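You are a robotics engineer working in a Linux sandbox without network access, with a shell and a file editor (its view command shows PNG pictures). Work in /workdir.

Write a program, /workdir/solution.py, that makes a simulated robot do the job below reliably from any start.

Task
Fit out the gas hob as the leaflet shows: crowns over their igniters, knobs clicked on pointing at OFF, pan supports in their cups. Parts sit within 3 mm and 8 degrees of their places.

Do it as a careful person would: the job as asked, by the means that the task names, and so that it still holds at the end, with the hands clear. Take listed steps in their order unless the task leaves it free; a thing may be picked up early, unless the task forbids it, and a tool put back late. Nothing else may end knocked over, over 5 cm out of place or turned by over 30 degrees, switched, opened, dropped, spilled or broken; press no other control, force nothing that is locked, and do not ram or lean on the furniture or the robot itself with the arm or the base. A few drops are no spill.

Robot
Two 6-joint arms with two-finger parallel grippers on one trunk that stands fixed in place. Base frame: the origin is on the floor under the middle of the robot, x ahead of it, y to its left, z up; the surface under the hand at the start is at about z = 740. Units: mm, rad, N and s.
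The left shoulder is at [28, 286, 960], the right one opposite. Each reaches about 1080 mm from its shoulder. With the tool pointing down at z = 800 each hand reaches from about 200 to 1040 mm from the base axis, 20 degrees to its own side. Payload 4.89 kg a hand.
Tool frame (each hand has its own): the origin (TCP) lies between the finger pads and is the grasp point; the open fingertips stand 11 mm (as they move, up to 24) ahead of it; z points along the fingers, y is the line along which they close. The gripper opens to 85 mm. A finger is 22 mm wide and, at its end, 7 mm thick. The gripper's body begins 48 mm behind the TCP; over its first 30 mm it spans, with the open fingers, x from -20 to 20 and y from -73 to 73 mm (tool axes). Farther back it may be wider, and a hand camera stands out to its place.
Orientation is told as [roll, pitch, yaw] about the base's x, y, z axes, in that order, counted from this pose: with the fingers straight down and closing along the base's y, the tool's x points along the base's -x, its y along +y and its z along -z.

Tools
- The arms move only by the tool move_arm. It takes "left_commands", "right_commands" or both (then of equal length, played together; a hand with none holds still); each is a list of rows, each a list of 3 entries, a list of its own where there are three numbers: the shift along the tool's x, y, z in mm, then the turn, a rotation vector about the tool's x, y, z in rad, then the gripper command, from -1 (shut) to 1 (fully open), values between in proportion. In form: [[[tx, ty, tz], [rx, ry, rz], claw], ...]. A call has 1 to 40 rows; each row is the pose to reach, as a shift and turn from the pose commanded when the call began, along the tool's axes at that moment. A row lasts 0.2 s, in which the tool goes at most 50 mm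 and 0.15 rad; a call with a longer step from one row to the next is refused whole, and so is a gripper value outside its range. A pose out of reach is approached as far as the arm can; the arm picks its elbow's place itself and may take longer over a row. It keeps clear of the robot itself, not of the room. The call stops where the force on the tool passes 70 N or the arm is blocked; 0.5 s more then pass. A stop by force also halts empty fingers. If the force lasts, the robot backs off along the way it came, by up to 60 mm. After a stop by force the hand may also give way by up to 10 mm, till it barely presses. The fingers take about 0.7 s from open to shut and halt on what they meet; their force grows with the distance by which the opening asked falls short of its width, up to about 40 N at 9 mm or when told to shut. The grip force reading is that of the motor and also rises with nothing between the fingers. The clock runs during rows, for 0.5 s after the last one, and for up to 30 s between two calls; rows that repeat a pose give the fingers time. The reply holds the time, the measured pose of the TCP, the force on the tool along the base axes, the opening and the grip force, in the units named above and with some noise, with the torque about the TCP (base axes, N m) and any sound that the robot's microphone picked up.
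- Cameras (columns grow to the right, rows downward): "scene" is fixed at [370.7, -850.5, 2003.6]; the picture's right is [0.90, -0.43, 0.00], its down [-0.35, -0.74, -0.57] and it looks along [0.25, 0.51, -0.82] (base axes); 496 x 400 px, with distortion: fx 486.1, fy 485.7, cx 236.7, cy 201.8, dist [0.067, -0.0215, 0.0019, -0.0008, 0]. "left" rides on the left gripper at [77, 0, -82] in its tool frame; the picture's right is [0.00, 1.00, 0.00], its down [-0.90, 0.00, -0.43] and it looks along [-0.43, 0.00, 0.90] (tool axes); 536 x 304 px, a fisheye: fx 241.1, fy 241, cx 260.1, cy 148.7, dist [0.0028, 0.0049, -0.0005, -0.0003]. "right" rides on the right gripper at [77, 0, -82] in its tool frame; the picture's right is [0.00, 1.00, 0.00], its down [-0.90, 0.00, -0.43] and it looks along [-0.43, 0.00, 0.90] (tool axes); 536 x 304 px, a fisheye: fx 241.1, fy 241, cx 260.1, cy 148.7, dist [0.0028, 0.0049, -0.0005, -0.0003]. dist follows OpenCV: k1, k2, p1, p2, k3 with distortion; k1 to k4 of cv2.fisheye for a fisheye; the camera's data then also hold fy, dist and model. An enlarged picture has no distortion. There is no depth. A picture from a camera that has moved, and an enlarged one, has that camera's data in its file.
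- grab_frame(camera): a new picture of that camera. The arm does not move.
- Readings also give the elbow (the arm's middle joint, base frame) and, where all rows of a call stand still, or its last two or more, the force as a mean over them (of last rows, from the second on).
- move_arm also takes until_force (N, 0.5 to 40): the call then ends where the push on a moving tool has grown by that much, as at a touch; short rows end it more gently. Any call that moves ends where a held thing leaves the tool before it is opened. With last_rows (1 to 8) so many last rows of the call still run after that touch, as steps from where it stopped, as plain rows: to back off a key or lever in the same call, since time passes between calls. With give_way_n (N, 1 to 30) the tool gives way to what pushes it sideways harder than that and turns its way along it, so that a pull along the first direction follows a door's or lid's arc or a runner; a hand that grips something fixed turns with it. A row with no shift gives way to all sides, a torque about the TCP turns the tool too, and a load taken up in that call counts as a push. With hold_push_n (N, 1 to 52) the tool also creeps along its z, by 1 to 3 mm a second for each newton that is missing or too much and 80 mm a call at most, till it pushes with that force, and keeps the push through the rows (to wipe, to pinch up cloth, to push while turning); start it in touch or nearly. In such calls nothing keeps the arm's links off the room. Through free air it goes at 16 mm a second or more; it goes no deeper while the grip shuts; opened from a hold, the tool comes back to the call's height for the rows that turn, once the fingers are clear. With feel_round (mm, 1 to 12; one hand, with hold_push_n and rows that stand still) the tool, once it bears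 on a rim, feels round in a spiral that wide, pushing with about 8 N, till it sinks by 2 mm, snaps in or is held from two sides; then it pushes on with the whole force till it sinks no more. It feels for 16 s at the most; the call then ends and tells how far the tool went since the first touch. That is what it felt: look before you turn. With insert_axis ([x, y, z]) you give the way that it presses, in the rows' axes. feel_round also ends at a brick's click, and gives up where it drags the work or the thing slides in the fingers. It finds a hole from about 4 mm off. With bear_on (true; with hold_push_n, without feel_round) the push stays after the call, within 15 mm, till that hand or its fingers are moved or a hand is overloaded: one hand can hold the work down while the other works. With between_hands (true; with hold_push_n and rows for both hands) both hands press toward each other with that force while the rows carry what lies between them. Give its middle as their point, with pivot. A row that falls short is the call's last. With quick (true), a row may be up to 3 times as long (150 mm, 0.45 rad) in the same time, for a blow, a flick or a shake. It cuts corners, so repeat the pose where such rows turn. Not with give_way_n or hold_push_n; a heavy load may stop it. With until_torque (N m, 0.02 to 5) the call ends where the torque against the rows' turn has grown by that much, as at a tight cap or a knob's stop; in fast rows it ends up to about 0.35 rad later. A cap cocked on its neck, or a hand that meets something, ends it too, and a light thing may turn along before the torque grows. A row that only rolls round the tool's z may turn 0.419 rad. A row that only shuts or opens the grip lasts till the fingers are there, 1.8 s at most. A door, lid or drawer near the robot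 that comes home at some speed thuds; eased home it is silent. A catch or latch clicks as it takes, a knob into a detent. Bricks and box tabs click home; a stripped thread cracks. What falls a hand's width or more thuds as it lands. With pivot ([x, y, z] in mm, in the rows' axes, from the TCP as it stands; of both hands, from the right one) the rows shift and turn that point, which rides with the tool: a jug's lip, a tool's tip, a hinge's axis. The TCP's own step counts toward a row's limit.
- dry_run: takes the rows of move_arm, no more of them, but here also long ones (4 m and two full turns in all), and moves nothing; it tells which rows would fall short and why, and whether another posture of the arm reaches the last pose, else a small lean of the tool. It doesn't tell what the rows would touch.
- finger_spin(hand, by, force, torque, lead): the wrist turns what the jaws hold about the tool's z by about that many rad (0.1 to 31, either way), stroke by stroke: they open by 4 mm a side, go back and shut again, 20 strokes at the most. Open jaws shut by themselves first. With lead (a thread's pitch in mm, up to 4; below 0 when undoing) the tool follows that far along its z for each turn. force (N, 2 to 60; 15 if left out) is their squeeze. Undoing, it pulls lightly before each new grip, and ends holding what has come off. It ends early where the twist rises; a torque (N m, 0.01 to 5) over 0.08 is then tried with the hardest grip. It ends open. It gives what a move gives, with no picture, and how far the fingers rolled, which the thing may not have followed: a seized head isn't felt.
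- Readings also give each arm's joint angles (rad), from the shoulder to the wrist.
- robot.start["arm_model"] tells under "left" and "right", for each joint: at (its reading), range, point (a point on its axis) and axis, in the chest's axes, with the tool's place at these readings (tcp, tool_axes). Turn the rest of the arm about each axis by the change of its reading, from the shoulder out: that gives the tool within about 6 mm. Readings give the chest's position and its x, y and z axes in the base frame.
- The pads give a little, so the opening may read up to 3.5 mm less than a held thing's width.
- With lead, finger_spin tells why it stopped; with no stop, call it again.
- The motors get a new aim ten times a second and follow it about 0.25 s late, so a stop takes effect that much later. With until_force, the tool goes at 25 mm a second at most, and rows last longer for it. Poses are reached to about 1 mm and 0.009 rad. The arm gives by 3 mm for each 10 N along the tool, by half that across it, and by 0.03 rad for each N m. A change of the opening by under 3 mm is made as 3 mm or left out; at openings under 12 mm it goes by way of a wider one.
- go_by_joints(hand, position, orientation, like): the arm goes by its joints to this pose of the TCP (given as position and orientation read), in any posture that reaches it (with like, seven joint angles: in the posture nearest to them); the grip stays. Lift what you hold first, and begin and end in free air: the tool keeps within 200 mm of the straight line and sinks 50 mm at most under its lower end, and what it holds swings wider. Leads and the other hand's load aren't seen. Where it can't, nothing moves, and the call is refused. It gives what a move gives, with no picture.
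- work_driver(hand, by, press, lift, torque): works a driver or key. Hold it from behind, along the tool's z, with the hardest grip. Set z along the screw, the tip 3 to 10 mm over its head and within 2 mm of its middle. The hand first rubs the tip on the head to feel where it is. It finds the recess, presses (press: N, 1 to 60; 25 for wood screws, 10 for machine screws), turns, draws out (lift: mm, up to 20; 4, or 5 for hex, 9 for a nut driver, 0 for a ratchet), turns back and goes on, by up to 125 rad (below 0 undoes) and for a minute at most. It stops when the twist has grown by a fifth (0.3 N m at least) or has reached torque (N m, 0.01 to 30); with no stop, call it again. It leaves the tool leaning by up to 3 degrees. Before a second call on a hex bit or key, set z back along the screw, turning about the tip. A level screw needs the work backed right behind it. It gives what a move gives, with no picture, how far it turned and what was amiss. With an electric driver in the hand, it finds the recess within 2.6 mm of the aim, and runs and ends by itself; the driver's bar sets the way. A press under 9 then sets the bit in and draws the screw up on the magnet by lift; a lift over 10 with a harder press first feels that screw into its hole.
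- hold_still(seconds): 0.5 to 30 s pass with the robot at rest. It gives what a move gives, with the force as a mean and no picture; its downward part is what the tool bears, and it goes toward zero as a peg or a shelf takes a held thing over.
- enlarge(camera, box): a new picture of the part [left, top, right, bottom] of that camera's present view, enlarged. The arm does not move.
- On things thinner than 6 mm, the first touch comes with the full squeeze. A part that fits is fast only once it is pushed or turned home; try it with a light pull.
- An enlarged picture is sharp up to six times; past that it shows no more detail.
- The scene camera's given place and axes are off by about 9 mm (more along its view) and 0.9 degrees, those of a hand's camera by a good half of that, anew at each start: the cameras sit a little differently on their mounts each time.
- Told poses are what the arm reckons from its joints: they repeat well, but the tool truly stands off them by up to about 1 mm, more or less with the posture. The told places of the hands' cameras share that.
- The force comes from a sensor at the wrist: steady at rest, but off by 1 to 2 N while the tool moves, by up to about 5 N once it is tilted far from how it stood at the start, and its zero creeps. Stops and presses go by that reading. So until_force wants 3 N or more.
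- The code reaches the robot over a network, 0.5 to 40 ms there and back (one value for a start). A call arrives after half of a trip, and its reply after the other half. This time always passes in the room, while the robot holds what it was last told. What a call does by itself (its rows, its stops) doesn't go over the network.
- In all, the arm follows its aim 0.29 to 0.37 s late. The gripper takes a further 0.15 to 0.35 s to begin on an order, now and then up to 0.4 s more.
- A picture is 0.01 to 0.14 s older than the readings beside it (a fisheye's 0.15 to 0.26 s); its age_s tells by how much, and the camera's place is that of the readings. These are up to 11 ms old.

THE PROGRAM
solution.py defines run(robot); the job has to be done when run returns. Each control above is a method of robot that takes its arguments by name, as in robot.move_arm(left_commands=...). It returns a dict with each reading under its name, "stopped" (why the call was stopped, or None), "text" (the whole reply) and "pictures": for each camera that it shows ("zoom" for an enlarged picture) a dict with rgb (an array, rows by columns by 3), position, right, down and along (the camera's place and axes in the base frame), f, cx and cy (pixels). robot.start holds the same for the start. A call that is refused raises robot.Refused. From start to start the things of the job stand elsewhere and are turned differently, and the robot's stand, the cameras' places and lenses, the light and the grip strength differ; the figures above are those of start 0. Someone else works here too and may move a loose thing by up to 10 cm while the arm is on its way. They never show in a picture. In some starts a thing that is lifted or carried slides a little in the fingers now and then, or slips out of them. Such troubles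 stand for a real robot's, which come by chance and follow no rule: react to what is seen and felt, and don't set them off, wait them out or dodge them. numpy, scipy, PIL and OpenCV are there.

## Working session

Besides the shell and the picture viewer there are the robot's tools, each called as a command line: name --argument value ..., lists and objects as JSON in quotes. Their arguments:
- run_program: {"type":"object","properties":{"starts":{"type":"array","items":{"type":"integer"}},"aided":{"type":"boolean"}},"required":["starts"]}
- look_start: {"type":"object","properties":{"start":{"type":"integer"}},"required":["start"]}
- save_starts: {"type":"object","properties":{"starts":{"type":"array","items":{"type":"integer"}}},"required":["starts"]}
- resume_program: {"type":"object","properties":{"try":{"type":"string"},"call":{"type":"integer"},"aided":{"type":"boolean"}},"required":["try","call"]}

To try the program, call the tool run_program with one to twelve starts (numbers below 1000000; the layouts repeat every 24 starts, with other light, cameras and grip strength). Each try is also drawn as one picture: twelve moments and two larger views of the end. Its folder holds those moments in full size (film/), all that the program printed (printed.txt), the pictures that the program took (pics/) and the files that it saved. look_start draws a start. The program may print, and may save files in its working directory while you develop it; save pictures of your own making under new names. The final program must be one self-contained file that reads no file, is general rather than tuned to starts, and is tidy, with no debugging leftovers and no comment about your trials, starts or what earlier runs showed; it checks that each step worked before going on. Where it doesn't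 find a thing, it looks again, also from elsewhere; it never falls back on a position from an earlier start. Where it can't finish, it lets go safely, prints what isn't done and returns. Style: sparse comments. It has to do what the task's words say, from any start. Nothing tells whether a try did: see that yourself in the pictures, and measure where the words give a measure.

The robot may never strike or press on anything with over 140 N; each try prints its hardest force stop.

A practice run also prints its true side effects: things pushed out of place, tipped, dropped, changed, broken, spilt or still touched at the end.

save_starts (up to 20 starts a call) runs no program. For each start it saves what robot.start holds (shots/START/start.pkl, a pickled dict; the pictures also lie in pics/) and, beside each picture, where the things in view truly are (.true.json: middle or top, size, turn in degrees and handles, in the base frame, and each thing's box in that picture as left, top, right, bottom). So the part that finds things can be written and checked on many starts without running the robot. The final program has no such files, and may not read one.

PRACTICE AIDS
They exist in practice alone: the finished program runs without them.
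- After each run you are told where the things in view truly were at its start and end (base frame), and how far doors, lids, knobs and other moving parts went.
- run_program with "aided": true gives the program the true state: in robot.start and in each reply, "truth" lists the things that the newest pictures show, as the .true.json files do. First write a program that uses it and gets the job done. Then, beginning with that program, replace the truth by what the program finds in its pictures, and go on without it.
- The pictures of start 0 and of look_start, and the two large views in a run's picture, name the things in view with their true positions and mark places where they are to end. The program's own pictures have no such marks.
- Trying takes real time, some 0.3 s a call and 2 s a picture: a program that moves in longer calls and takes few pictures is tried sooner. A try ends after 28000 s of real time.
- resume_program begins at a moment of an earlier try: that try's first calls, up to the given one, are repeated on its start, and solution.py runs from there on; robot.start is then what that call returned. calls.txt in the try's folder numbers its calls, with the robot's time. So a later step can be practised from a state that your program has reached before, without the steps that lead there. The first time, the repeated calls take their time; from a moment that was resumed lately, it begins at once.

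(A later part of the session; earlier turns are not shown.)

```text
right None [0.24  0.006] [-3.1000e-01 -2.5000e-01 -0.0000e+00 -0.0000e+00  5.6222e+02  3.1700e+01] [-0.312  0.356  0.     1.492  1.599  1.573 -0.005]
right None [0.465 0.005] [-2.2000e-01 -2.5000e-01  0.0000e+00  0.0000e+00  7.8711e+02  3.1700e+01] [-0.22   1.031  0.     0.354  1.136  1.571  0.007]
right None [0.995 0.004] [-1.7000e-01  2.5000e-01  0.0000e+00 -2.9000e+00  9.0927e+02  3.1600e+01] [-0.171  1.011  0.     0.524  1.787  1.573 -2.897]
right None [0.804 0.007] [ -0.65   0.     0.     0.   400.    90.  ] [-0.649 -0.19   0.     1.979  1.784  1.574  0.003]
left None [0.547 0.005] [ 4.7000e-01 -2.5000e-01  0.0000e+00  0.0000e+00  7.1962e+02  5.4100e+01] [0.466 0.752 0.    0.813 1.316 1.573 0.003]
left None [0.83  0.006] [ 4.8000e-01  3.5000e-01  0.0000e+00 -0.0000e+00  6.3323e+02 -5.6290e+01] [0.476 0.386 0.    1.895 2.627 1.566 0.   ]
left None [0.25  0.005] [ 5.000e-01  0.000e+00  0.000e+00 -1.400e+00  6.677e+02 -3.732e+01] [ 0.496  0.522  0.     1.482  2.     1.567 -1.4  ]
left None [0.537 0.003] [ 4.9000e-01  5.0000e-01 -0.0000e+00 -2.9000e+00  5.7846e+02 -8.1860e+01] [ 0.49   0.347  0.     2.169  3.018  1.569 -2.901]
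left None [0.447 0.002] [ 4.9000e-01 -1.0000e-01 -0.0000e+00 -2.9000e+00  6.4512e+02 -5.5070e+01] [ 0.487  0.534  0.     1.485  1.92   1.571 -2.899]
left None [0.771 0.004] [ 4.5000e-01  1.0000e-01  0.0000e+00  1.4000e+00  6.4682e+02 -3.7730e+01] [0.447 0.442 0.    1.641 2.185 1.574 1.398]
left None [0.646 0.003] [ 3.2000e-01  0.0000e+00  0.0000e+00 -0.0000e+00  8.2421e+02  5.9280e+01] [0.321 0.899 0.    0.578 1.48  1.573 0.003]
left None [0.36  0.002] [-3.1000e-01 -2.5000e-01  0.0000e+00  0.0000e+00  5.6104e+02  3.1700e+01] [-0.314  0.353  0.     1.496  1.599  1.569 -0.002]
left None [0.282 0.006] [-2.2000e-01 -2.5000e-01  0.0000e+00  0.0000e+00  7.8597e+02  3.1700e+01] [-0.222  1.031  0.     0.353  1.131  1.569  0.003]
left None [0.344 0.004] [-1.7000e-01  2.5000e-01 -0.0000e+00 -2.9000e+00  9.0816e+02  3.1600e+01] [-0.175  1.009  0.     0.522  1.78   1.569 -2.904]
left None [0.223 0.003] [ -0.65   0.     0.     0.   400.    90.  ] [-0.651 -0.195  0.     1.986  1.792  1.569 -0.003]

start 5: the program ran to its end; ended at 137 s after 64 calls; force stops 0; side effects: none; picture: runs/007_start5/film.png
truly, at the start (base frame, mm): small burner crown middle [741.0, -317.0, 750.0], turned -51.0 degrees; small burner cap middle [1003.0, -500.0, 747.0], turned 97.0 degrees; medium burner crown middle [744.0, -407.0, 750.0], turned -6.0 degrees; medium burner cap middle [844.0, -296.0, 747.0], turned -97.0 degrees; large burner crown middle [835.0, -533.0, 750.0], turned 59.0 degrees; large burner cap middle [1059.0, -349.0, 747.0], turned 20.0 degrees; knob bezel middle [601.0, -283.0, 744.0], turned 0.0 degrees; knob bezel middle [825.0, -433.0, 744.0], turned -1.0 degrees; knob bezel middle [920.0, -307.0, 744.0], turned 45.0 degrees; long pan support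 middle [646.0, 461.0, 763.0], turned -167.0 degrees; square pan support middle [582.0, -451.0, 763.0], turned -168.0 degrees; hob knob middle [1000.0, 303.0, 754.0], turned -80.0 degrees; hob knob middle [890.0, 468.0, 754.0], turned 101.0 degrees; hob knob middle [883.0, 579.0, 754.0], turned 24.0 degrees
truly, at the end (base frame, mm): small burner crown middle [741.0, -317.0, 750.0], turned -51.0 degrees; small burner cap middle [1003.0, -500.0, 747.0], turned 97.0 degrees; medium burner crown middle [744.0, -407.0, 750.0], turned -6.0 degrees; medium burner cap middle [844.0, -296.0, 747.0], turned -97.0 degrees; large burner crown middle [835.0, -533.0, 750.0], turned 59.0 degrees; large burner cap middle [1059.0, -349.0, 747.0], turned 20.0 degrees; knob bezel middle [601.0, -283.0, 744.0], turned 0.0 degrees; knob bezel middle [825.0, -433.0, 744.0], turned -1.0 degrees; knob bezel middle [920.0, -307.0, 744.0], turned 45.0 degrees; long pan support middle [646.0, 461.0, 763.0], turned -167.0 degrees; square pan support middle [582.0, -451.0, 763.0], turned -168.0 degrees; hob knob middle [1000.0, 303.0, 754.0], turned -80.0 degrees; hob knob middle [890.0, 468.0, 754.0], turned 101.0 degrees; hob knob middle [883.0, 579.0, 754.0], turned 24.0 degrees
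.456  1.909  1.571 -2.902]
right None [0.553 0.003] [ 5.0000e-01  1.0000e-01 -0.0000e+00  1.4000e+00  6.5543e+02 -3.7830e+01] [0.496 0.457 0.    1.613 2.169 1.569 1.398]
right None [0.425 0.006] [ 3.6000e-01  0.0000e+00  0.0000e+00 -0.0000e+00  8.2618e+02  5.9180e+01] [0.361 0.908 0.    0.562 1.475 1.574 0.003]
right None [0.94  0.005] [-2.6000e-01 -2.5000e-01 -0.0000e+00 -0.0000e+00  5.4538e+02  3.1600e+01] [-0.264  0.321  0.     1.539  1.606  1.574  0.   ]
right None [0.743 0.005] [-1.8000e-01 -2.5000e-01 -0.0000e+00 -0.0000e+00  7.7083e+02  3.1600e+01] [-0.183  0.946  0.     0.513  1.21   1.573  0.005]
right None [0.473 0.003] [-1.5000e-01  2.5000e-01 -0.0000e+00 -2.9000e+00  8.9324e+02  3.1500e+01] [-0.145  0.944  0.     0.648  1.843  1.573 -2.897]
right None [0.654 0.003] [ -0.65   0.     0.     0.   400.    90.  ] [-0.648 -0.195  0.     1.984  1.791  1.574  0.003]
left None [0.917 0.003] [ 4.3000e-01 -2.5000e-01 -0.0000e+00  0.0000e+00  6.8963e+02  5.4000e+01] [0.433 0.661 0.    0.969 1.379 1.569 0.002]
left None [0.854 0.003] [ 4.5000e-01  3.5000e-01 -0.0000e+00  0.0000e+00  6.0288e+02 -5.6390e+01] [ 4.470e-01  3.300e-01  0.000e+00  1.988e+00  2.667e+00  1.571e+00
 -2.000e-03]
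left None [0.39  0.003] [ 4.7000e-01  0.0000e+00  0.0000e+00 -1.4000e+00  6.3768e+02 -3.7420e+01] [ 0.466  0.459  0.     1.58   2.037  1.571 -1.398]
left None [0.727 0.002] [ 4.6000e-01  5.0000e-01 -0.0000e+00 -2.9000e+00  5.4841e+02 -8.1960e+01] [ 0.461  0.295  0.     2.25   3.042  1.569 -2.902]
left None [0.585 0.006] [ 4.6000e-01 -1.0000e-01  0.0000e+00 -2.9000e+00  6.1481e+02 -5.5170e+01] [ 0.456  0.471  0.     1.585  1.955  1.576 -2.902]
left None [0.637 0.003] [ 4.1000e-01  1.0000e-01  0.0000e+00  1.4000e+00  6.1647e+02 -3.7830e+01] [0.414 0.379 0.    1.735 2.213 1.573 1.401]
left None [1.134 0.004] [ 2.9000e-01 -5.0000e-02  0.0000e+00  0.0000e+00  8.1006e+02  5.9320e+01] [0.29  0.895 0.    0.572 1.417 1.567 0.   ]
left None [0.471 0.002] [-3.8000e-01 -2.5000e-01 -0.0000e+00 -0.0000e+00  5.5093e+02  3.1600e+01] [-0.377  0.332  0.     1.525  1.607  1.573  0.   ]
left None [0.727 0.004] [-2.6000e-01 -2.5000e-01 -0.0000e+00  0.0000e+00  7.7518e+02  3.1600e+01] [-0.262  0.962  0.     0.489  1.201  1.573  0.003]
left None [0.207 0.003] [-2.1000e-01  2.5000e-01 -0.0000e+00 -2.9000e+00  8.9697e+02  3.1500e+01] [-0.206  0.96   0.     0.62   1.827  1.567 -2.901]
left None [0.505 0.003] [ -0.65   0.     0.     0.   400.    90.  ] [-0.651 -0.197  0.     1.984  1.789  1.567 -0.002]

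start 6: the program ran to its end; ended at 135 s after 64 calls; force stops 0; side effects: none; picture: runs/007_start6/film.png
truly, at the start (base frame, mm): small burner crown middle [790.0, -170.0, 750.0], turned 83.0 degrees; small burner cap middle [865.0, -197.0, 747.0], turned 162.0 degrees; medium burner crown middle [758.0, -302.0, 750.0], turned -95.0 degrees; medium burner cap middle [1044.0, -304.0, 747.0], turned -61.0 degrees; large burner crown middle [736.0, -435.0, 750.0], turned -174.0 degrees; large burner cap middle [890.0, -318.0, 747.0], turned -162.0 degrees; knob bezel middle [975.0, -449.0, 744.0], turned -97.0 degrees; knob bezel middle [952.0, -207.0, 744.0], turned -122.0 degrees; knob bezel middle [914.0, -474.0, 744.0], turned 10.0 degrees; long pan support middle [625.0, 553.0, 763.0], turned -155.0 degrees; square pan support middle [567.0, -290.0, 763.0], turned -98.0 degrees; hob knob middle [961.0, 453.0, 754.0], turned 116.0 degrees; hob knob middle [891.0, 515.0, 754.0], turned -180.0 degrees; hob knob middle [1025.0, 546.0, 754.0], turned 6.0 degrees
truly, at the end (base frame, mm): small burner crown middle [790.0, -170.0, 750.0], turned 83.0 degrees; small burner cap middle [865.0, -197.0, 747.0], turned 162.0 degrees; medium burner crown middle [758.0, -302.0, 750.0], turned -95.0 degrees; medium burner cap middle [1044.0, -304.0, 747.0], turned -61.0 degrees; large burner crown middle [736.0, -435.0, 750.0], turned -174.0 degrees; large burner cap middle [890.0, -318.0, 747.0], turned -162.0 degrees; knob bezel middle [975.0, -449.0, 744.0], turned -97.0 degrees; knob bezel middle [952.0, -207.0, 744.0], turned -122.0 degrees; knob bezel middle [914.0, -474.0, 744.0], turned 10.0 degrees; long pan support middle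 [625.0, 553.0, 763.0], turned -155.0 degrees; square pan support middle [567.0, -290.0, 763.0], turned -98.0 degrees; hob knob middle [961.0, 453.0, 754.0], turned 116.0 degrees; hob knob middle [891.0, 515.0, 754.0], turned -180.0 degrees; hob knob middle [1025.0, 546.0, 754.0], turned 6.0 degrees
     1.229  1.815  1.566 -2.902]
right None [0.339 0.003] [ 5.9000e-01  1.0000e-01 -0.0000e+00  1.4000e+00  7.1513e+02 -3.7730e+01] [0.588 0.585 0.    1.412 2.096 1.573 1.398]
right None [0.349 0.003] [ 4.4000e-01  5.0000e-02  0.0000e+00 -0.0000e+00  8.6167e+02  5.8540e+01] [0.44  1.035 0.    0.335 1.419 1.567 0.   ]
right None [0.65  0.005] [-1.1000e-01 -2.5000e-01 -0.0000e+00 -0.0000e+00  5.5815e+02  3.1700e+01] [-0.108  0.344  0.     1.508  1.604  1.571 -0.005]
right None [0.476 0.004] [-8.0000e-02 -2.5000e-01  0.0000e+00  0.0000e+00  7.8157e+02  3.1700e+01] [-0.075  1.002  0.     0.412  1.162  1.571  0.003]
right None [0.641 0.006] [-6.0000e-02  2.5000e-01 -0.0000e+00 -2.9000e+00  9.0294e+02  3.1600e+01] [-0.063  0.984  0.     0.572  1.81   1.567 -2.901]
right None [0.555 0.005] [ -0.65   0.     0.     0.   400.    90.  ] [-0.648 -0.197  0.     1.986  1.792  1.573  0.005]
left None [0.392 0.005] [ 3.1000e-01 -2.5000e-01 -0.0000e+00 -0.0000e+00  6.5037e+02  5.4100e+01] [0.311 0.555 0.    1.138 1.445 1.567 0.002]
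left None [0.868 0.005] [ 3.2000e-01  3.5000e-01 -0.0000e+00  0.0000e+00  5.6233e+02 -5.6290e+01] [ 3.230e-01  2.530e-01  0.000e+00  2.096e+00  2.695e+00  1.576e+00
 -2.000e-03]
left None [0.545 0.004] [ 3.5000e-01  0.0000e+00  0.0000e+00 -1.4000e+00  5.9801e+02 -3.7320e+01] [ 0.344  0.374  0.     1.707  2.079  1.567 -1.401]
left None [0.235 0.003] [ 3.4000e-01  5.0000e-01 -0.0000e+00 -2.9000e+00  5.0818e+02 -8.1860e+01] [ 0.339  0.227  0.     2.354  3.084  1.569 -2.901]
left None [0.49  0.004] [ 3.3000e-01 -1.0000e-01 -0.0000e+00 -2.9000e+00  5.7435e+02 -5.5070e+01] [ 0.33   0.386  0.     1.716  2.004  1.571 -2.897]
left None [0.201 0.005] [ 2.9000e-01  1.0000e-01  0.0000e+00  1.4000e+00  5.7632e+02 -3.7730e+01] [0.29  0.297 0.    1.848 2.241 1.574 1.403]
left None [0.28  0.003] [ 1.900e-01 -1.000e-01  0.000e+00  0.000e+00  7.957e+02  5.898e+01] [0.194 0.89  0.    0.572 1.363 1.569 0.002]
left None [0.798 0.003] [-5.1000e-01 -2.5000e-01 -0.0000e+00  0.0000e+00  5.7198e+02  3.1700e+01] [-0.511  0.379  0.     1.457  1.585  1.571 -0.002]
left None [0.684 0.006] [-3.6000e-01 -2.0000e-01  0.0000e+00  0.0000e+00  7.7893e+02  3.3880e+01] [-0.361  0.915  0.     0.576  1.295  1.573  0.003]
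left None [0.352 0.002] [-2.8000e-01  2.5000e-01  0.0000e+00 -2.9000e+00  9.1089e+02  3.1600e+01] [-0.284  1.023  0.     0.497  1.77   1.569 -2.902]
left None [0.711 0.002] [ -0.65   0.     0.     0.   400.    90.  ] [-0.651 -0.195  0.     1.984  1.789  1.571 -0.002]

start 12: the program ran to its end; ended at 148 s after 66 calls; force stops 0; side effects: none; picture: runs/007_start12/film.png
truly, at the start (base frame, mm): small burner crown middle [607.0, 113.0, 750.0], turned 152.0 degrees; small burner cap middle [683.0, 80.0, 747.0], turned -67.0 degrees; medium burner crown middle [597.0, 12.0, 750.0], turned 94.0 degrees; medium burner cap middle [698.0, 3.0, 747.0], turned -85.0 degrees; large burner crown middle [525.0, -116.0, 750.0], turned 23.0 degrees; large burner cap middle [814.0, 64.0, 747.0], turned -117.0 degrees; knob bezel middle [976.0, 93.0, 744.0], turned 50.0 degrees; knob bezel middle [672.0, -99.0, 744.0], turned -150.0 degrees; knob bezel middle [857.0, -81.0, 744.0], turned -105.0 degrees; long pan support middle [507.0, 792.0, 763.0], turned -90.0 degrees; square pan support middle [411.0, 61.0, 763.0], turned -87.0 degrees; hob knob middle [805.0, 738.0, 754.0], turned 46.0 degrees; hob knob middle [854.0, 798.0, 754.0], turned -83.0 degrees; hob knob middle [718.0, 949.0, 754.0], turned -71.0 degrees
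truly, at the end (base frame, mm): small burner crown middle [607.0, 113.0, 750.0], turned 152.0 degrees; small burner cap middle [683.0, 80.0, 747.0], turned -67.0 degrees; medium burner crown middle [597.0, 12.0, 750.0], turned 94.0 degrees; medium burner cap middle [698.0, 3.0, 747.0], turned -85.0 degrees; large burner crown middle [525.0, -116.0, 750.0], turned 23.0 degrees; large burner cap middle [814.0, 64.0, 747.0], turned -117.0 degrees; knob bezel middle [976.0, 93.0, 744.0], turned 50.0 degrees; knob bezel middle [672.0, -99.0, 744.0], turned -150.0 degrees; knob bezel middle [857.0, -81.0, 744.0], turned -105.0 degrees; long pan support middle [507.0, 792.0, 763.0], turned -90.0 degrees; square pan support middle [411.0, 61.0, 763.0], turned -87.0 degrees; hob knob middle [805.0, 738.0, 754.0], turned 46.0 degrees; hob knob middle [854.0, 798.0, 754.0], turned -83.0 degrees; hob knob middle [718.0, 949.0, 754.0], turned -71.0 degrees
2.896]
right None [0.715 0.003] [  1.02   0.     0.    -2.9  874.83 -56.54] [ 1.023  1.117  0.     0.459  1.576  1.571 -2.897]
right None [0.387 0.006] [ 9.9000e-01  1.0000e-01  0.0000e+00  1.4000e+00  8.8605e+02 -3.7630e+01] [0.988 1.054 0.    0.562 1.721 1.571 1.396]
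right None [0.897 0.004] [8.0000e-01 2.5000e-01 0.0000e+00 0.0000e+00 9.1786e+02 4.9840e+01] [0.805 1.072 0.    0.354 1.677 1.574 0.   ]
right None [0.613 0.006] [ 5.500e-01 -2.500e-01  0.000e+00  0.000e+00  5.623e+02  3.180e+01] [0.552 0.353 0.    1.497 1.606 1.573 0.   ]
right None [0.399 0.007] [ 3.8000e-01 -2.5000e-01  0.0000e+00 -0.0000e+00  7.3696e+02  3.1800e+01] [0.384 0.815 0.    0.756 1.314 1.571 0.   ]
right None [0.822 0.005] [ 2.9000e-01  2.5000e-01 -0.0000e+00 -2.9000e+00  8.3164e+02  3.1700e+01] [ 0.288  0.747  0.     1.005  2.004  1.574 -2.896]
right None [0.504 0.005] [ -0.65   0.     0.     0.   400.    90.  ] [-0.651 -0.197  0.     1.988  1.796  1.567 -0.002]
left None [0.46  0.004] [-3.4000e-01 -2.5000e-01 -0.0000e+00 -0.0000e+00  4.0299e+02  5.4200e+01] [-0.344 -0.024  0.     1.883  1.611  1.567 -0.002]
left None [0.641 0.003] [  0.28  -0.54  -0.62   2.37 159.37 -77.13] [ 0.276 -0.271  0.     2.587  1.778  2.192  2.365]
left None [0.255 0.003] [-3.0000e-01  0.0000e+00  0.0000e+00 -1.4000e+00  3.5127e+02 -3.7220e+01] [-0.302 -0.185  0.     2.33   2.147  1.573 -1.4  ]
left None [0.901 0.003] [  0.19  -0.43  -0.57  -0.62 163.01 -98.97] [ 0.183 -0.278  0.     2.644  1.934  2.138 -0.62 ]
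left None [0.576 0.006] [-3.5000e-01 -1.0000e-01  0.0000e+00 -2.9000e+00  3.2396e+02 -5.4970e+01] [-0.344 -0.175  0.     2.351  2.077  1.576 -2.897]
left None [0.258 0.001] [-4.0000e-01  1.0000e-01 -0.0000e+00  1.4000e+00  3.2396e+02 -3.7630e+01] [-0.401 -0.311  0.     2.45   2.241  1.573  1.403]
left None [0.587 0.003] [-2.7000e-01 -1.0000e-01 -0.0000e+00 -0.0000e+00  5.8726e+02  5.9080e+01] [-0.267  0.314  0.     1.501  1.716  1.571 -0.003]
left None [0.377 0.006] [-1.1100e+00 -2.5000e-01  0.0000e+00 -0.0000e+00  6.0936e+02  3.1800e+01] [-1.11   0.468  0.     1.333  1.548  1.573 -0.003]
left None [0.446 0.005] [-8.300e-01 -2.500e-01  0.000e+00  0.000e+00  7.731e+02  3.180e+01] [-0.827  0.956  0.     0.497  1.201  1.571  0.003]
left None [0.216 0.003] [-6.5000e-01  2.5000e-01 -0.0000e+00 -2.9000e+00  8.6036e+02  3.1700e+01] [-0.649  0.834  0.     0.85   1.93   1.573 -2.899]
left None [0.225 0.005] [ -0.65   0.     0.     0.   400.    90.  ] [-0.651 -0.199  0.     1.988  1.794  1.569 -0.003]

start 13: the program ran to its end; ended at 138 s after 64 calls; force stops 0; side effects: none; picture: runs/007_start13/film.png
truly, at the start (base frame, mm): small burner crown middle [700.0, -296.0, 750.0], turned 37.0 degrees; small burner cap middle [720.0, -393.0, 747.0], turned 77.0 degrees; medium burner crown middle [804.0, -368.0, 750.0], turned -118.0 degrees; medium burner cap middle [917.0, -532.0, 747.0], turned -60.0 degrees; large burner crown middle [787.0, -549.0, 750.0], turned -59.0 degrees; large burner cap middle [1098.0, -221.0, 747.0], turned -87.0 degrees; knob bezel middle [951.0, -297.0, 744.0], turned 84.0 degrees; knob bezel middle [871.0, -278.0, 744.0], turned -36.0 degrees; knob bezel middle [1071.0, -340.0, 744.0], turned 65.0 degrees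; long pan support middle [705.0, 413.0, 763.0], turned 96.0 degrees; square pan support middle [558.0, -366.0, 763.0], turned 178.0 degrees; hob knob middle [971.0, 281.0, 754.0], turned 51.0 degrees; hob knob middle [976.0, 390.0, 754.0], turned 68.0 degrees; hob knob middle [976.0, 481.0, 754.0], turned 179.0 degrees
truly, at the end (base frame, mm): small burner crown middle [700.0, -296.0, 750.0], turned 37.0 degrees; small burner cap middle [720.0, -393.0, 747.0], turned 77.0 degrees; medium burner crown middle [804.0, -368.0, 750.0], turned -118.0 degrees; medium burner cap middle [917.0, -532.0, 747.0], turned -60.0 degrees; large burner crown middle [787.0, -549.0, 750.0], turned -59.0 degrees; large burner cap middle [1098.0, -221.0, 747.0], turned -87.0 degrees; knob bezel middle [951.0, -297.0, 744.0], turned 84.0 degrees; knob bezel middle [871.0, -278.0, 744.0], turned -36.0 degrees; knob bezel middle [1071.0, -340.0, 744.0], turned 65.0 degrees; long pan support middle [705.0, 413.0, 763.0], turned 96.0 degrees; square pan support middle [558.0, -366.0, 763.0], turned 178.0 degrees; hob knob middle [971.0, 281.0, 754.0], turned 51.0 degrees; hob knob middle [976.0, 390.0, 754.0], turned 68.0 degrees; hob knob middle [976.0, 481.0, 754.0], turned 179.0 degrees
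06  1.93   1.571 -2.902]
right None [0.191 0.006] [ 4.7000e-01  1.0000e-01  0.0000e+00  1.4000e+00  6.4092e+02 -3.7730e+01] [0.471 0.428 0.    1.658 2.185 1.569 1.395]
right None [0.279 0.005] [ 3.4000e-01 -5.0000e-02 -0.0000e+00 -0.0000e+00  8.2686e+02  5.9420e+01] [ 0.339  0.979  0.     0.415  1.344  1.566 -0.002]
right None [0.803 0.004] [-3.0000e-01 -2.5000e-01 -0.0000e+00 -0.0000e+00  5.4434e+02  3.1700e+01] [-0.302  0.314  0.     1.552  1.616  1.574  0.   ]
right None [0.925 0.006] [-2.100e-01 -2.500e-01  0.000e+00  0.000e+00  7.697e+02  3.170e+01] [-0.211  0.937  0.     0.532  1.218  1.571  0.005]
right None [0.506 0.003] [-1.6000e-01  2.5000e-01  0.0000e+00 -2.9000e+00  8.9206e+02  3.1600e+01] [-0.166  0.939  0.     0.658  1.847  1.569 -2.904]
right None [0.888 0.002] [ -0.65   0.     0.     0.   400.    90.  ] [-0.649 -0.195  0.     1.988  1.794  1.571  0.002]
left None [0.138 0.003] [ 4.6000e-01 -2.5000e-01 -0.0000e+00 -0.0000e+00  6.9941e+02  5.4100e+01] [ 0.461  0.691  0.     0.918  1.356  1.567 -0.002]
left None [0.423 0.004] [ 4.8000e-01  3.5000e-01 -0.0000e+00  0.0000e+00  6.1302e+02 -5.6290e+01] [ 4.730e-01  3.490e-01  0.000e+00  1.957e+00  2.655e+00  1.567e+00
 -2.000e-03]
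left None [0.595 0.003] [ 4.9000e-01  0.0000e+00  0.0000e+00 -1.4000e+00  6.4759e+02 -3.7320e+01] [ 0.492  0.478  0.     1.55   2.03   1.569 -1.401]
left None [0.45  0.005] [ 4.9000e-01  5.0000e-01 -0.0000e+00 -2.9000e+00  5.5847e+02 -8.1860e+01] [ 0.492  0.314  0.     2.22   3.037  1.576 -2.896]
left None [0.271 0.002] [ 4.8000e-01 -1.0000e-01  0.0000e+00 -2.9000e+00  6.2494e+02 -5.5070e+01] [ 0.483  0.494  0.     1.552  1.944  1.569 -2.902]
left None [0.354 0.004] [ 4.4000e-01  1.0000e-01  0.0000e+00  1.4000e+00  6.2649e+02 -3.7730e+01] [0.443 0.398 0.    1.703 2.203 1.574 1.401]
left None [0.29  0.003] [ 3.1000e-01 -5.0000e-02 -0.0000e+00  0.0000e+00  8.1625e+02  5.9420e+01] [0.314 0.93  0.    0.508 1.386 1.571 0.002]
left None [0.7   0.005] [-3.400e-01 -2.500e-01  0.000e+00  0.000e+00  5.455e+02  3.170e+01] [-0.342  0.318  0.     1.543  1.611  1.573 -0.003]
left None [0.466 0.003] [-2.4000e-01 -2.5000e-01  0.0000e+00  0.0000e+00  7.7044e+02  3.1700e+01] [-0.241  0.942  0.     0.524  1.216  1.571  0.002]
left None [0.494 0.004] [-1.9000e-01  2.5000e-01 -0.0000e+00 -2.9000e+00  8.9259e+02  3.1600e+01] [-0.187  0.944  0.     0.648  1.841  1.574 -2.901]
left None [0.191 0.003] [ -0.65   0.     0.     0.   400.    90.  ] [-0.651 -0.199  0.     1.988  1.794  1.571 -0.002]

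start 15: the program ran to its end; ended at 137 s after 64 calls; force stops 0; side effects: none; picture: runs/007_start15/film.png
truly, at the start (base frame, mm): small burner crown middle [753.0, -335.0, 750.0], turned 163.0 degrees; small burner cap middle [955.0, -305.0, 747.0], turned 50.0 degrees; medium burner crown middle [797.0, -462.0, 750.0], turned -5.0 degrees; medium burner cap middle [928.0, -392.0, 747.0], turned -90.0 degrees; large burner crown middle [743.0, -586.0, 750.0], turned -123.0 degrees; large burner cap middle [853.0, -606.0, 747.0], turned -107.0 degrees; knob bezel middle [1107.0, -288.0, 744.0], turned 153.0 degrees; knob bezel middle [842.0, -308.0, 744.0], turned -129.0 degrees; knob bezel middle [1040.0, -549.0, 744.0], turned -129.0 degrees; long pan support middle [656.0, 374.0, 763.0], turned -91.0 degrees; square pan support middle [561.0, -441.0, 763.0], turned -87.0 degrees; hob knob middle [973.0, 279.0, 754.0], turned -107.0 degrees; hob knob middle [916.0, 404.0, 754.0], turned -123.0 degrees; hob knob middle [879.0, 488.0, 754.0], turned -53.0 degrees
truly, at the end (base frame, mm): small burner crown middle [753.0, -335.0, 750.0], turned 163.0 degrees; small burner cap middle [955.0, -305.0, 747.0], turned 50.0 degrees; medium burner crown middle [797.0, -462.0, 750.0], turned -5.0 degrees; medium burner cap middle [928.0, -392.0, 747.0], turned -90.0 degrees; large burner crown middle [743.0, -586.0, 750.0], turned -123.0 degrees; large burner cap middle [853.0, -606.0, 747.0], turned -107.0 degrees; knob bezel middle [1107.0, -288.0, 744.0], turned 153.0 degrees; knob bezel middle [842.0, -308.0, 744.0], turned -129.0 degrees; knob bezel middle [1040.0, -549.0, 744.0], turned -129.0 degrees; long pan support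 middle [656.0, 374.0, 763.0], turned -91.0 degrees; square pan support middle [561.0, -441.0, 763.0], turned -87.0 degrees; hob knob middle [973.0, 279.0, 754.0], turned -107.0 degrees; hob knob middle [916.0, 404.0, 754.0], turned -123.0 degrees; hob knob middle [879.0, 488.0, 754.0], turned -53.0 degrees
604  1.963  1.573 -2.899]
right None [0.079 0.007] [ 4.1000e-01  1.0000e-01 -0.0000e+00  1.4000e+00  6.1063e+02 -3.7930e+01] [0.408 0.368 0.    1.749 2.215 1.576 1.4  ]
right None [0.763 0.002] [ 2.9000e-01 -1.0000e-01 -0.0000e+00  0.0000e+00  8.1696e+02  5.8780e+01] [0.286 1.005 0.    0.358 1.26  1.569 0.   ]
right None [0.238 0.001] [-3.9000e-01 -2.5000e-01 -0.0000e+00 -0.0000e+00  5.4935e+02  3.1500e+01] [-0.389  0.328  0.     1.531  1.609  1.571  0.   ]
right None [0.438 0.004] [-2.7000e-01 -2.5000e-01  0.0000e+00  0.0000e+00  7.7338e+02  3.1500e+01] [-0.274  0.955  0.     0.503  1.206  1.567  0.002]
right None [0.646 0.004] [-2.1000e-01  2.5000e-01 -0.0000e+00 -2.9000e+00  8.9506e+02  3.1400e+01] [-0.211  0.953  0.     0.628  1.833  1.573 -2.902]
right None [0.737 0.002] [ -0.65   0.     0.     0.   400.    90.  ] [-0.649 -0.195  0.     1.984  1.785  1.571 -0.002]
left None [0.837 0.002] [ 5.2000e-01 -2.5000e-01 -0.0000e+00 -0.0000e+00  7.2989e+02  5.3900e+01] [ 0.522  0.787  0.     0.752  1.288  1.569 -0.002]
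left None [0.722 0.004] [ 5.4000e-01  3.5000e-01 -0.0000e+00  0.0000e+00  6.4426e+02 -5.6490e+01] [ 5.380e-01  4.080e-01  0.000e+00  1.869e+00  2.632e+00  1.571e+00
 -2.000e-03]
left None [0.506 0.003] [ 5.6000e-01  0.0000e+00  0.0000e+00 -1.4000e+00  6.7829e+02 -3.7520e+01] [ 0.555  0.545  0.     1.443  1.986  1.571 -1.403]
left None [0.394 0.002] [ 5.5000e-01  5.0000e-01  0.0000e+00 -2.9000e+00  5.8946e+02 -8.2060e+01] [ 0.552  0.365  0.     2.135  2.998  1.573 -2.902]
left None [0.801 0.003] [ 5.5000e-01 -1.0000e-01  0.0000e+00 -2.9000e+00  6.5613e+02 -5.5270e+01] [ 0.546  0.559  0.     1.449  1.909  1.571 -2.902]
left None [0.771 0.006] [ 5.1000e-01  1.0000e-01 -0.0000e+00  1.4000e+00  6.5752e+02 -3.7930e+01] [0.506 0.463 0.    1.606 2.168 1.574 1.405]
left None [0.605 0.002] [3.7000e-01 0.0000e+00 0.0000e+00 0.0000e+00 8.2686e+02 5.9080e+01] [0.367 0.915 0.    0.55  1.464 1.573 0.002]
left None [0.283 0.004] [-2.5000e-01 -2.5000e-01  0.0000e+00  0.0000e+00  5.4244e+02  3.1500e+01] [-0.255  0.311  0.     1.557  1.62   1.571 -0.002]
left None [0.273 0.007] [-1.8000e-01 -2.5000e-01 -0.0000e+00 -0.0000e+00  7.6792e+02  3.1500e+01] [-0.176  0.932  0.     0.543  1.223  1.574  0.007]
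left None [0.215 0.004] [-1.4000e-01  2.5000e-01 -0.0000e+00 -2.9000e+00  8.9034e+02  3.1400e+01] [-0.141  0.934  0.     0.667  1.852  1.567 -2.899]
left None [0.482 0.003] [ -0.65   0.     0.     0.   400.    90.  ] [-0.653 -0.195  0.     1.983  1.785  1.569 -0.002]

start 17: the program ran to its end; ended at 135 s after 64 calls; force stops 0; side effects: none; picture: runs/007_start17/film.png
truly, at the start (base frame, mm): small burner crown middle [717.0, -345.0, 750.0], turned -74.0 degrees; small burner cap middle [601.0, -526.0, 747.0], turned -127.0 degrees; medium burner crown middle [733.0, -425.0, 750.0], turned -116.0 degrees; medium burner cap middle [851.0, -459.0, 747.0], turned -96.0 degrees; large burner crown middle [772.0, -606.0, 750.0], turned 60.0 degrees; large burner cap middle [876.0, -558.0, 747.0], turned 85.0 degrees; knob bezel middle [1045.0, -384.0, 744.0], turned -63.0 degrees; knob bezel middle [879.0, -385.0, 744.0], turned 164.0 degrees; knob bezel middle [1099.0, -495.0, 744.0], turned -102.0 degrees; long pan support middle [617.0, 403.0, 763.0], turned 155.0 degrees; square pan support middle [564.0, -385.0, 763.0], turned -89.0 degrees; hob knob middle [1035.0, 324.0, 754.0], turned -135.0 degrees; hob knob middle [956.0, 297.0, 754.0], turned -143.0 degrees; hob knob middle [816.0, 389.0, 754.0], turned 106.0 degrees
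truly, at the end (base frame, mm): small burner crown middle [717.0, -345.0, 750.0], turned -74.0 degrees; small burner cap middle [601.0, -526.0, 747.0], turned -127.0 degrees; medium burner crown middle [733.0, -425.0, 750.0], turned -116.0 degrees; medium burner cap middle [851.0, -459.0, 747.0], turned -96.0 degrees; large burner crown middle [772.0, -606.0, 750.0], turned 60.0 degrees; large burner cap middle [876.0, -558.0, 747.0], turned 85.0 degrees; knob bezel middle [1045.0, -384.0, 744.0], turned -63.0 degrees; knob bezel middle [879.0, -385.0, 744.0], turned 164.0 degrees; knob bezel middle [1099.0, -495.0, 744.0], turned -102.0 degrees; long pan support middle [617.0, 403.0, 763.0], turned 155.0 degrees; square pan support middle [564.0, -385.0, 763.0], turned -89.0 degrees; hob knob middle [1035.0, 324.0, 754.0], turned -135.0 degrees; hob knob middle [956.0, 297.0, 754.0], turned -143.0 degrees; hob knob middle [816.0, 389.0, 754.0], turned 106.0 degrees
1.593  1.958  1.571 -2.902]
right None [0.501 0.002] [ 4.0000e-01  1.0000e-01  0.0000e+00  1.4000e+00  6.1364e+02 -3.7830e+01] [0.403 0.372 0.    1.745 2.217 1.569 1.398]
right None [0.597 0.002] [ 2.8000e-01 -5.0000e-02 -0.0000e+00 -0.0000e+00  8.0807e+02  5.9320e+01] [0.286 0.888 0.    0.585 1.422 1.573 0.   ]
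right None [0.437 0.005] [-3.9000e-01 -2.5000e-01 -0.0000e+00 -0.0000e+00  5.5167e+02  3.1600e+01] [-0.387  0.332  0.     1.525  1.611  1.569 -0.005]
right None [0.497 0.005] [-2.7000e-01 -2.5000e-01 -0.0000e+00 -0.0000e+00  7.7573e+02  3.1600e+01] [-0.269  0.969  0.     0.473  1.192  1.574  0.   ]
right None [0.371 0.005] [-2.1000e-01  2.5000e-01 -0.0000e+00 -2.9000e+00  8.9743e+02  3.1500e+01] [-0.213  0.962  0.     0.616  1.827  1.569 -2.897]
right None [0.515 0.001] [ -0.65   0.     0.     0.   400.    90.  ] [-0.649 -0.195  0.     1.984  1.787  1.571  0.002]
left None [0.591 0.003] [ 5.2000e-01 -2.5000e-01 -0.0000e+00  0.0000e+00  7.3197e+02  5.4000e+01] [0.52  0.796 0.    0.733 1.278 1.571 0.   ]
left None [0.527 0.004] [ 5.4000e-01  3.5000e-01 -0.0000e+00  0.0000e+00  6.4627e+02 -5.6390e+01] [5.380e-01 4.100e-01 0.000e+00 1.862e+00 2.625e+00 1.573e+00 2.000e-03]
left None [0.98  0.004] [ 5.5000e-01  0.0000e+00  0.0000e+00 -1.4000e+00  6.8033e+02 -3.7420e+01] [ 0.55   0.548  0.     1.438  1.988  1.567 -1.403]
left None [0.279 0.003] [ 5.5000e-01  5.0000e-01 -0.0000e+00 -2.9000e+00  5.9144e+02 -8.1960e+01] [ 0.55   0.368  0.     2.131  2.998  1.573 -2.897]
left None [0.616 0.004] [ 5.4000e-01 -1.0000e-01  0.0000e+00 -2.9000e+00  6.5814e+02 -5.5170e+01] [ 0.545  0.565  0.     1.435  1.897  1.573 -2.902]
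left None [0.38  0.003] [ 5.0000e-01  1.0000e-01  0.0000e+00  1.4000e+00  6.5958e+02 -3.7830e+01] [0.504 0.464 0.    1.604 2.173 1.573 1.401]
left None [0.525 0.003] [ 3.7000e-01  0.0000e+00  0.0000e+00 -0.0000e+00  8.2964e+02  5.9180e+01] [ 0.365  0.927  0.     0.527  1.456  1.567 -0.002]
left None [0.734 0.003] [-2.5000e-01 -2.5000e-01 -0.0000e+00 -0.0000e+00  5.4666e+02  3.1600e+01] [-0.251  0.321  0.     1.539  1.609  1.574  0.002]
left None [0.354 0.006] [-1.8000e-01 -2.5000e-01 -0.0000e+00 -0.0000e+00  7.7207e+02  3.1600e+01] [-0.176  0.955  0.     0.499  1.201  1.567  0.002]
left None [0.603 0.005] [-1.4000e-01  2.5000e-01  0.0000e+00 -2.9000e+00  8.9447e+02  3.1500e+01] [-0.138  0.953  0.     0.63   1.833  1.576 -2.899]
left None [0.523 0.005] [ -0.65   0.     0.     0.   400.    90.  ] [-0.649 -0.197  0.     1.986  1.792  1.571  0.003]

start 18: the program ran to its end; ended at 135 s after 65 calls; force stops 0; side effects: none; picture: runs/007_start18/film.png
truly, at the start (base frame, mm): small burner crown middle [750.0, -375.0, 750.0], turned -144.0 degrees; small burner cap middle [850.0, -375.0, 747.0], turned 55.0 degrees; medium burner crown middle [750.0, -464.0, 750.0], turned -107.0 degrees; medium burner cap middle [966.0, -389.0, 747.0], turned 69.0 degrees; large burner crown middle [632.0, -645.0, 750.0], turned -82.0 degrees; large burner cap middle [822.0, -591.0, 747.0], turned -178.0 degrees; knob bezel middle [1044.0, -577.0, 744.0], turned -4.0 degrees; knob bezel middle [858.0, -459.0, 744.0], turned -42.0 degrees; knob bezel middle [975.0, -555.0, 744.0], turned -134.0 degrees; long pan support middle [653.0, 319.0, 763.0], turned -90.0 degrees; square pan support middle [557.0, -483.0, 763.0], turned -87.0 degrees; hob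 knob middle [877.0, 213.0, 754.0], turned -28.0 degrees; hob knob middle [958.0, 427.0, 754.0], turned -117.0 degrees; hob knob middle [767.0, 454.0, 754.0], turned 28.0 degrees
truly, at the end (base frame, mm): small burner crown middle [750.0, -375.0, 750.0], turned -144.0 degrees; small burner cap middle [850.0, -375.0, 747.0], turned 55.0 degrees; medium burner crown middle [750.0, -464.0, 750.0], turned -107.0 degrees; medium burner cap middle [966.0, -389.0, 747.0], turned 69.0 degrees; large burner crown middle [632.0, -645.0, 750.0], turned -82.0 degrees; large burner cap middle [822.0, -591.0, 747.0], turned -178.0 degrees; knob bezel middle [1044.0, -577.0, 744.0], turned -4.0 degrees; knob bezel middle [858.0, -459.0, 744.0], turned -42.0 degrees; knob bezel middle [975.0, -555.0, 744.0], turned -134.0 degrees; long pan support middle [653.0, 319.0, 763.0], turned -90.0 degrees; square pan support middle [557.0, -483.0, 763.0], turned -87.0 degrees; hob knob middle [877.0, 213.0, 754.0], turned -28.0 degrees; hob knob middle [958.0, 427.0, 754.0], turned -117.0 degrees; hob knob middle [767.0, 454.0, 754.0], turned 28.0 degrees
665  1.984  1.567 -2.904]
right None [0.474 0.004] [ 3.3000e-01  1.0000e-01  0.0000e+00  1.4000e+00  5.9163e+02 -3.7630e+01] [0.332 0.326 0.    1.808 2.238 1.573 1.401]
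right None [0.633 0.005] [ 2.3000e-01 -1.0000e-01 -0.0000e+00  0.0000e+00  8.0675e+02  5.9080e+01] [0.227 0.937 0.    0.483 1.325 1.569 0.003]
right None [0.756 0.003] [-4.6000e-01 -2.5000e-01  0.0000e+00  0.0000e+00  5.6732e+02  3.1800e+01] [-0.464  0.367  0.     1.477  1.593  1.569  0.002]
right None [0.368 0.006] [-3.3000e-01 -2.0000e-01  0.0000e+00  0.0000e+00  7.7612e+02  3.3980e+01] [-0.326  0.909  0.     0.583  1.293  1.574  0.007]
right None [0.375 0.004] [-2.6000e-01  2.5000e-01  0.0000e+00 -2.9000e+00  9.0908e+02  3.1700e+01] [-0.257  1.018  0.     0.506  1.77   1.569 -2.901]
right None [0.641 0.006] [ -0.65   0.     0.     0.   400.    90.  ] [-0.648 -0.192  0.     1.983  1.789  1.576  0.002]
left None [0.792 0.005] [ 5.700e-01 -2.500e-01 -0.000e+00 -0.000e+00  7.681e+02  5.420e+01] [0.572 0.949 0.    0.454 1.15  1.574 0.002]
left None [0.738 0.003] [ 5.9000e-01  3.5000e-01 -0.0000e+00 -0.0000e+00  6.8305e+02 -5.6190e+01] [ 5.860e-01  4.800e-01  0.000e+00  1.752e+00  2.585e+00  1.569e+00
 -2.000e-03]
left None [0.421 0.003] [ 6.0000e-01  0.0000e+00  0.0000e+00 -1.4000e+00  7.1663e+02 -3.7220e+01] [ 0.604  0.63   0.     1.3    1.93   1.574 -1.401]
left None [0.392 0.006] [ 6.0000e-01  5.0000e-01  0.0000e+00 -2.9000e+00  6.2798e+02 -8.1760e+01] [ 0.595  0.428  0.     2.033  2.964  1.564 -2.902]
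left None [0.806 0.004] [ 6.0000e-01 -1.0000e-01 -0.0000e+00 -2.9000e+00  6.9487e+02 -5.4970e+01] [ 0.595  0.642  0.     1.306  1.85   1.571 -2.904]
left None [0.41  0.004] [ 5.6000e-01  1.0000e-01  0.0000e+00  1.4000e+00  6.9622e+02 -3.7630e+01] [0.557 0.545 0.    1.477 2.121 1.574 1.398]
left None [1.23  0.006] [ 4.1000e-01  5.0000e-02 -0.0000e+00 -0.0000e+00  8.4691e+02  5.8640e+01] [ 0.41   0.944  0.     0.511  1.508  1.567 -0.003]
left None [0.99  0.004] [-1.6000e-01 -2.5000e-01  0.0000e+00 -0.0000e+00  5.5418e+02  3.1800e+01] [-0.161  0.339  0.     1.515  1.6    1.569 -0.002]
left None [0.714 0.001] [-1.1000e-01 -2.5000e-01  0.0000e+00  0.0000e+00  7.7864e+02  3.1800e+01] [-0.115  0.979  0.     0.452  1.182  1.571  0.   ]
left None [0.619 0.004] [-9.0000e-02  2.5000e-01 -0.0000e+00 -2.9000e+00  9.0056e+02  3.1700e+01] [-0.093  0.976  0.     0.585  1.808  1.571 -2.899]
left None [0.653 0.002] [ -0.65   0.     0.     0.   400.    90.  ] [-0.649 -0.195  0.     1.984  1.789  1.573  0.002]

start 23: the program ran to its end; ended at 137 s after 64 calls; force stops 0; side effects: none; picture: runs/007_start23/film.png
truly, at the start (base frame, mm): small burner crown middle [704.0, -339.0, 750.0], turned -68.0 degrees; small burner cap middle [816.0, -342.0, 747.0], turned -158.0 degrees; medium burner crown middle [715.0, -436.0, 750.0], turned 75.0 degrees; medium burner cap middle [824.0, -442.0, 747.0], turned -83.0 degrees; large burner crown middle [745.0, -585.0, 750.0], turned 162.0 degrees; large burner cap middle [923.0, -569.0, 747.0], turned 99.0 degrees; knob bezel middle [1038.0, -314.0, 744.0], turned -137.0 degrees; knob bezel middle [608.0, -535.0, 744.0], turned 65.0 degrees; knob bezel middle [1083.0, -402.0, 744.0], turned -96.0 degrees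; long pan support middle [585.0, 418.0, 763.0], turned -177.0 degrees; square pan support middle [547.0, -384.0, 763.0], turned -89.0 degrees; hob knob middle [799.0, 383.0, 754.0], turned 62.0 degrees; hob knob middle [881.0, 313.0, 754.0], turned 149.0 degrees; hob knob middle [981.0, 399.0, 754.0], turned -154.0 degrees
truly, at the end (base frame, mm): small burner crown middle [704.0, -339.0, 750.0], turned -68.0 degrees; small burner cap middle [816.0, -342.0, 747.0], turned -158.0 degrees; medium burner crown middle [715.0, -436.0, 750.0], turned 75.0 degrees; medium burner cap middle [824.0, -442.0, 747.0], turned -83.0 degrees; large burner crown middle [745.0, -585.0, 750.0], turned 162.0 degrees; large burner cap middle [923.0, -569.0, 747.0], turned 99.0 degrees; knob bezel middle [1038.0, -314.0, 744.0], turned -137.0 degrees; knob bezel middle [608.0, -535.0, 744.0], turned 65.0 degrees; knob bezel middle [1083.0, -402.0, 744.0], turned -96.0 degrees; long pan support middle [585.0, 418.0, 763.0], turned -177.0 degrees; square pan support middle [547.0, -384.0, 763.0], turned -89.0 degrees; hob knob middle [799.0, 383.0, 754.0], turned 62.0 degrees; hob knob middle [881.0, 313.0, 754.0], turned 149.0 degrees; hob knob middle [981.0, 399.0, 754.0], turned -154.0 degrees
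6  0.     1.592  1.958  1.569 -2.901]
right None [0.227 0.004] [ 4.0000e-01  1.0000e-01 -0.0000e+00  1.4000e+00  6.1416e+02 -3.7930e+01] [0.398 0.374 0.    1.74  2.213 1.574 1.398]
right None [0.504 0.003] [ 2.800e-01 -5.000e-02  0.000e+00  0.000e+00  8.081e+02  5.922e+01] [0.276 0.887 0.    0.59  1.428 1.571 0.003]
right None [0.482 0.002] [-4.0000e-01 -2.5000e-01  0.0000e+00  0.0000e+00  5.5028e+02  3.1500e+01] [-0.396  0.33   0.     1.527  1.606  1.573  0.   ]
right None [0.824 0.002] [-2.8000e-01 -2.5000e-01  0.0000e+00  0.0000e+00  7.7445e+02  3.1500e+01] [-0.279  0.965  0.     0.482  1.197  1.573  0.   ]
right None [0.629 0.002] [-2.200e-01  2.500e-01  0.000e+00 -2.900e+00  8.962e+02  3.140e+01] [-0.222  0.96   0.     0.618  1.827  1.571 -2.901]
right None [0.55  0.006] [ -0.65   0.     0.     0.   400.    90.  ] [-0.649 -0.194  0.     1.981  1.785  1.567  0.   ]
left None [0.558 0.004] [ 5.2000e-01 -2.5000e-01  0.0000e+00 -0.0000e+00  7.3779e+02  5.3900e+01] [0.522 0.813 0.    0.703 1.267 1.567 0.002]
left None [0.749 0.004] [ 5.4000e-01  3.5000e-01 -0.0000e+00 -0.0000e+00  6.5194e+02 -5.6490e+01] [ 5.380e-01  4.210e-01  0.000e+00  1.847e+00  2.620e+00  1.573e+00
 -2.000e-03]
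left None [0.258 0.   ] [ 5.6000e-01  0.0000e+00  0.0000e+00 -1.4000e+00  6.8605e+02 -3.7520e+01] [ 0.555  0.562  0.     1.417  1.979  1.571 -1.4  ]
left None [0.501 0.003] [ 5.5000e-01  5.0000e-01  0.0000e+00 -2.9000e+00  5.9706e+02 -8.2060e+01] [ 0.55   0.377  0.     2.115  2.991  1.569 -2.899]
left None [0.669 0.005] [ 5.5000e-01 -1.0000e-01 -0.0000e+00 -2.9000e+00  6.6379e+02 -5.5270e+01] [ 0.545  0.574  0.     1.421  1.894  1.567 -2.904]
left None [0.519 0.004] [ 5.1000e-01  1.0000e-01  0.0000e+00  1.4000e+00  6.6535e+02 -3.7930e+01] [0.506 0.478 0.    1.581 2.157 1.573 1.401]
left None [0.352 0.006] [3.7000e-01 0.0000e+00 0.0000e+00 0.0000e+00 8.3683e+02 5.9080e+01] [ 0.374  0.967  0.     0.452  1.417  1.576 -0.002]
left None [0.58  0.004] [-2.4000e-01 -2.5000e-01  0.0000e+00 -0.0000e+00  5.5649e+02  3.1500e+01] [-0.239  0.344  0.     1.51   1.602  1.569  0.002]
left None [0.711 0.004] [-1.6000e-01 -2.5000e-01  0.0000e+00 -0.0000e+00  7.8174e+02  3.1500e+01] [-0.164  1.005  0.     0.403  1.157  1.569 -0.002]
left None [0.56  0.004] [-1.3000e-01  2.5000e-01 -0.0000e+00 -2.9000e+00  9.0408e+02  3.1400e+01] [-0.127  0.995  0.     0.552  1.794  1.569 -2.896]
left None [0.852 0.007] [ -0.65   0.     0.     0.   400.    90.  ] [-0.648 -0.192  0.     1.983  1.789  1.573 -0.003]

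start 39: the program ran to its end; ended at 134 s after 64 calls; force stops 0; side effects: none; picture: runs/007_start39/film.png
truly, at the start (base frame, mm): small burner crown middle [753.0, -335.0, 750.0], turned 163.0 degrees; small burner cap middle [955.0, -305.0, 747.0], turned 50.0 degrees; medium burner crown middle [797.0, -462.0, 750.0], turned -5.0 degrees; medium burner cap middle [928.0, -392.0, 747.0], turned -89.0 degrees; large burner crown middle [743.0, -586.0, 750.0], turned -123.0 degrees; large burner cap middle [854.0, -606.0, 747.0], turned -107.0 degrees; knob bezel middle [1107.0, -288.0, 744.0], turned 153.0 degrees; knob bezel middle [842.0, -307.0, 744.0], turned -129.0 degrees; knob bezel middle [1040.0, -549.0, 744.0], turned -129.0 degrees; long pan support middle [656.0, 374.0, 763.0], turned -91.0 degrees; square pan support middle [561.0, -441.0, 763.0], turned -87.0 degrees; hob knob middle [973.0, 279.0, 754.0], turned -107.0 degrees; hob knob middle [916.0, 404.0, 754.0], turned -123.0 degrees; hob knob middle [879.0, 488.0, 754.0], turned -53.0 degrees
truly, at the end (base frame, mm): small burner crown middle [753.0, -335.0, 750.0], turned 163.0 degrees; small burner cap middle [955.0, -305.0, 747.0], turned 50.0 degrees; medium burner crown middle [797.0, -462.0, 750.0], turned -5.0 degrees; medium burner cap middle [928.0, -392.0, 747.0], turned -89.0 degrees; large burner crown middle [743.0, -586.0, 750.0], turned -123.0 degrees; large burner cap middle [854.0, -606.0, 747.0], turned -107.0 degrees; knob bezel middle [1107.0, -288.0, 744.0], turned 153.0 degrees; knob bezel middle [842.0, -307.0, 744.0], turned -129.0 degrees; knob bezel middle [1040.0, -549.0, 744.0], turned -129.0 degrees; long pan support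 middle [656.0, 374.0, 763.0], turned -91.0 degrees; square pan support middle [561.0, -441.0, 763.0], turned -87.0 degrees; hob knob middle [973.0, 279.0, 754.0], turned -107.0 degrees; hob knob middle [916.0, 404.0, 754.0], turned -123.0 degrees; hob knob middle [879.0, 488.0, 754.0], turned -53.0 degrees
e+02 -5.5070e+01] [ 0.433  0.461  0.     1.602  1.962  1.571 -2.902]
right None [0.401 0.003] [ 3.900e-01  1.000e-01  0.000e+00  1.400e+00  6.113e+02 -3.773e+01] [0.389 0.368 0.    1.751 2.22  1.571 1.4  ]
right None [0.693 0.002] [ 2.7000e-01 -5.0000e-02  0.0000e+00 -0.0000e+00  8.0788e+02  5.9420e+01] [0.274 0.888 0.    0.586 1.424 1.573 0.   ]
right None [0.188 0.004] [-4.0000e-01 -2.5000e-01 -0.0000e+00 -0.0000e+00  5.5774e+02  3.1700e+01] [-0.398  0.347  0.     1.504  1.6    1.573  0.003]
right None [0.583 0.004] [-2.8000e-01 -2.5000e-01  0.0000e+00  0.0000e+00  7.8131e+02  3.1700e+01] [-0.281  1.002  0.     0.412  1.161  1.569 -0.005]
right None [0.39  0.003] [-2.2000e-01  2.5000e-01  0.0000e+00 -2.9000e+00  9.0276e+02  3.1600e+01] [-0.218  0.984  0.     0.571  1.808  1.571 -2.902]
right None [0.819 0.006] [ -0.65   0.     0.     0.   400.    90.  ] [-0.646 -0.197  0.     1.986  1.794  1.574  0.007]
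left None [0.519 0.006] [ 5.3000e-01 -2.5000e-01  0.0000e+00  0.0000e+00  7.4053e+02  5.4100e+01] [0.531 0.831 0.    0.672 1.25  1.574 0.005]
left None [0.906 0.002] [ 5.4000e-01  3.5000e-01  0.0000e+00 -0.0000e+00  6.5495e+02 -5.6290e+01] [0.545 0.428 0.    1.836 2.615 1.571 0.   ]
left None [0.613 0.004] [ 5.6000e-01  0.0000e+00  0.0000e+00 -1.4000e+00  6.8891e+02 -3.7320e+01] [ 0.562  0.567  0.     1.407  1.974  1.574 -1.4  ]
left None [0.325 0.003] [ 5.6000e-01  5.0000e-01  0.0000e+00 -2.9000e+00  6.0006e+02 -8.1860e+01] [ 0.557  0.384  0.     2.107  2.99   1.571 -2.899]
left None [0.681 0.005] [ 5.5000e-01 -1.0000e-01  0.0000e+00 -2.9000e+00  6.6681e+02 -5.5070e+01] [ 0.55   0.581  0.     1.408  1.888  1.566 -2.902]
left None [0.587 0.003] [ 5.1000e-01  1.0000e-01 -0.0000e+00  1.4000e+00  6.6825e+02 -3.7730e+01] [0.511 0.485 0.    1.569 2.152 1.571 1.401]
left None [0.594 0.005] [ 3.7000e-01  0.0000e+00  0.0000e+00 -0.0000e+00  8.3685e+02  5.9280e+01] [0.374 0.969 0.    0.447 1.414 1.567 0.   ]
left None [0.384 0.003] [-2.3000e-01 -2.5000e-01  0.0000e+00  0.0000e+00  5.4933e+02  3.1700e+01] [-0.234  0.326  0.     1.534  1.613  1.571 -0.002]
left None [0.788 0.004] [-1.6000e-01 -2.5000e-01  0.0000e+00  0.0000e+00  7.7463e+02  3.1700e+01] [-0.164  0.962  0.     0.487  1.201  1.571  0.003]
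left None [0.639 0.001] [-1.3000e-01  2.5000e-01 -0.0000e+00 -2.9000e+00  8.9698e+02  3.1600e+01] [-0.131  0.963  0.     0.613  1.824  1.571 -2.901]
left None [1.158 0.005] [ -0.65   0.     0.     0.   400.    90.  ] [-0.651 -0.192  0.     1.984  1.789  1.567 -0.003]
```

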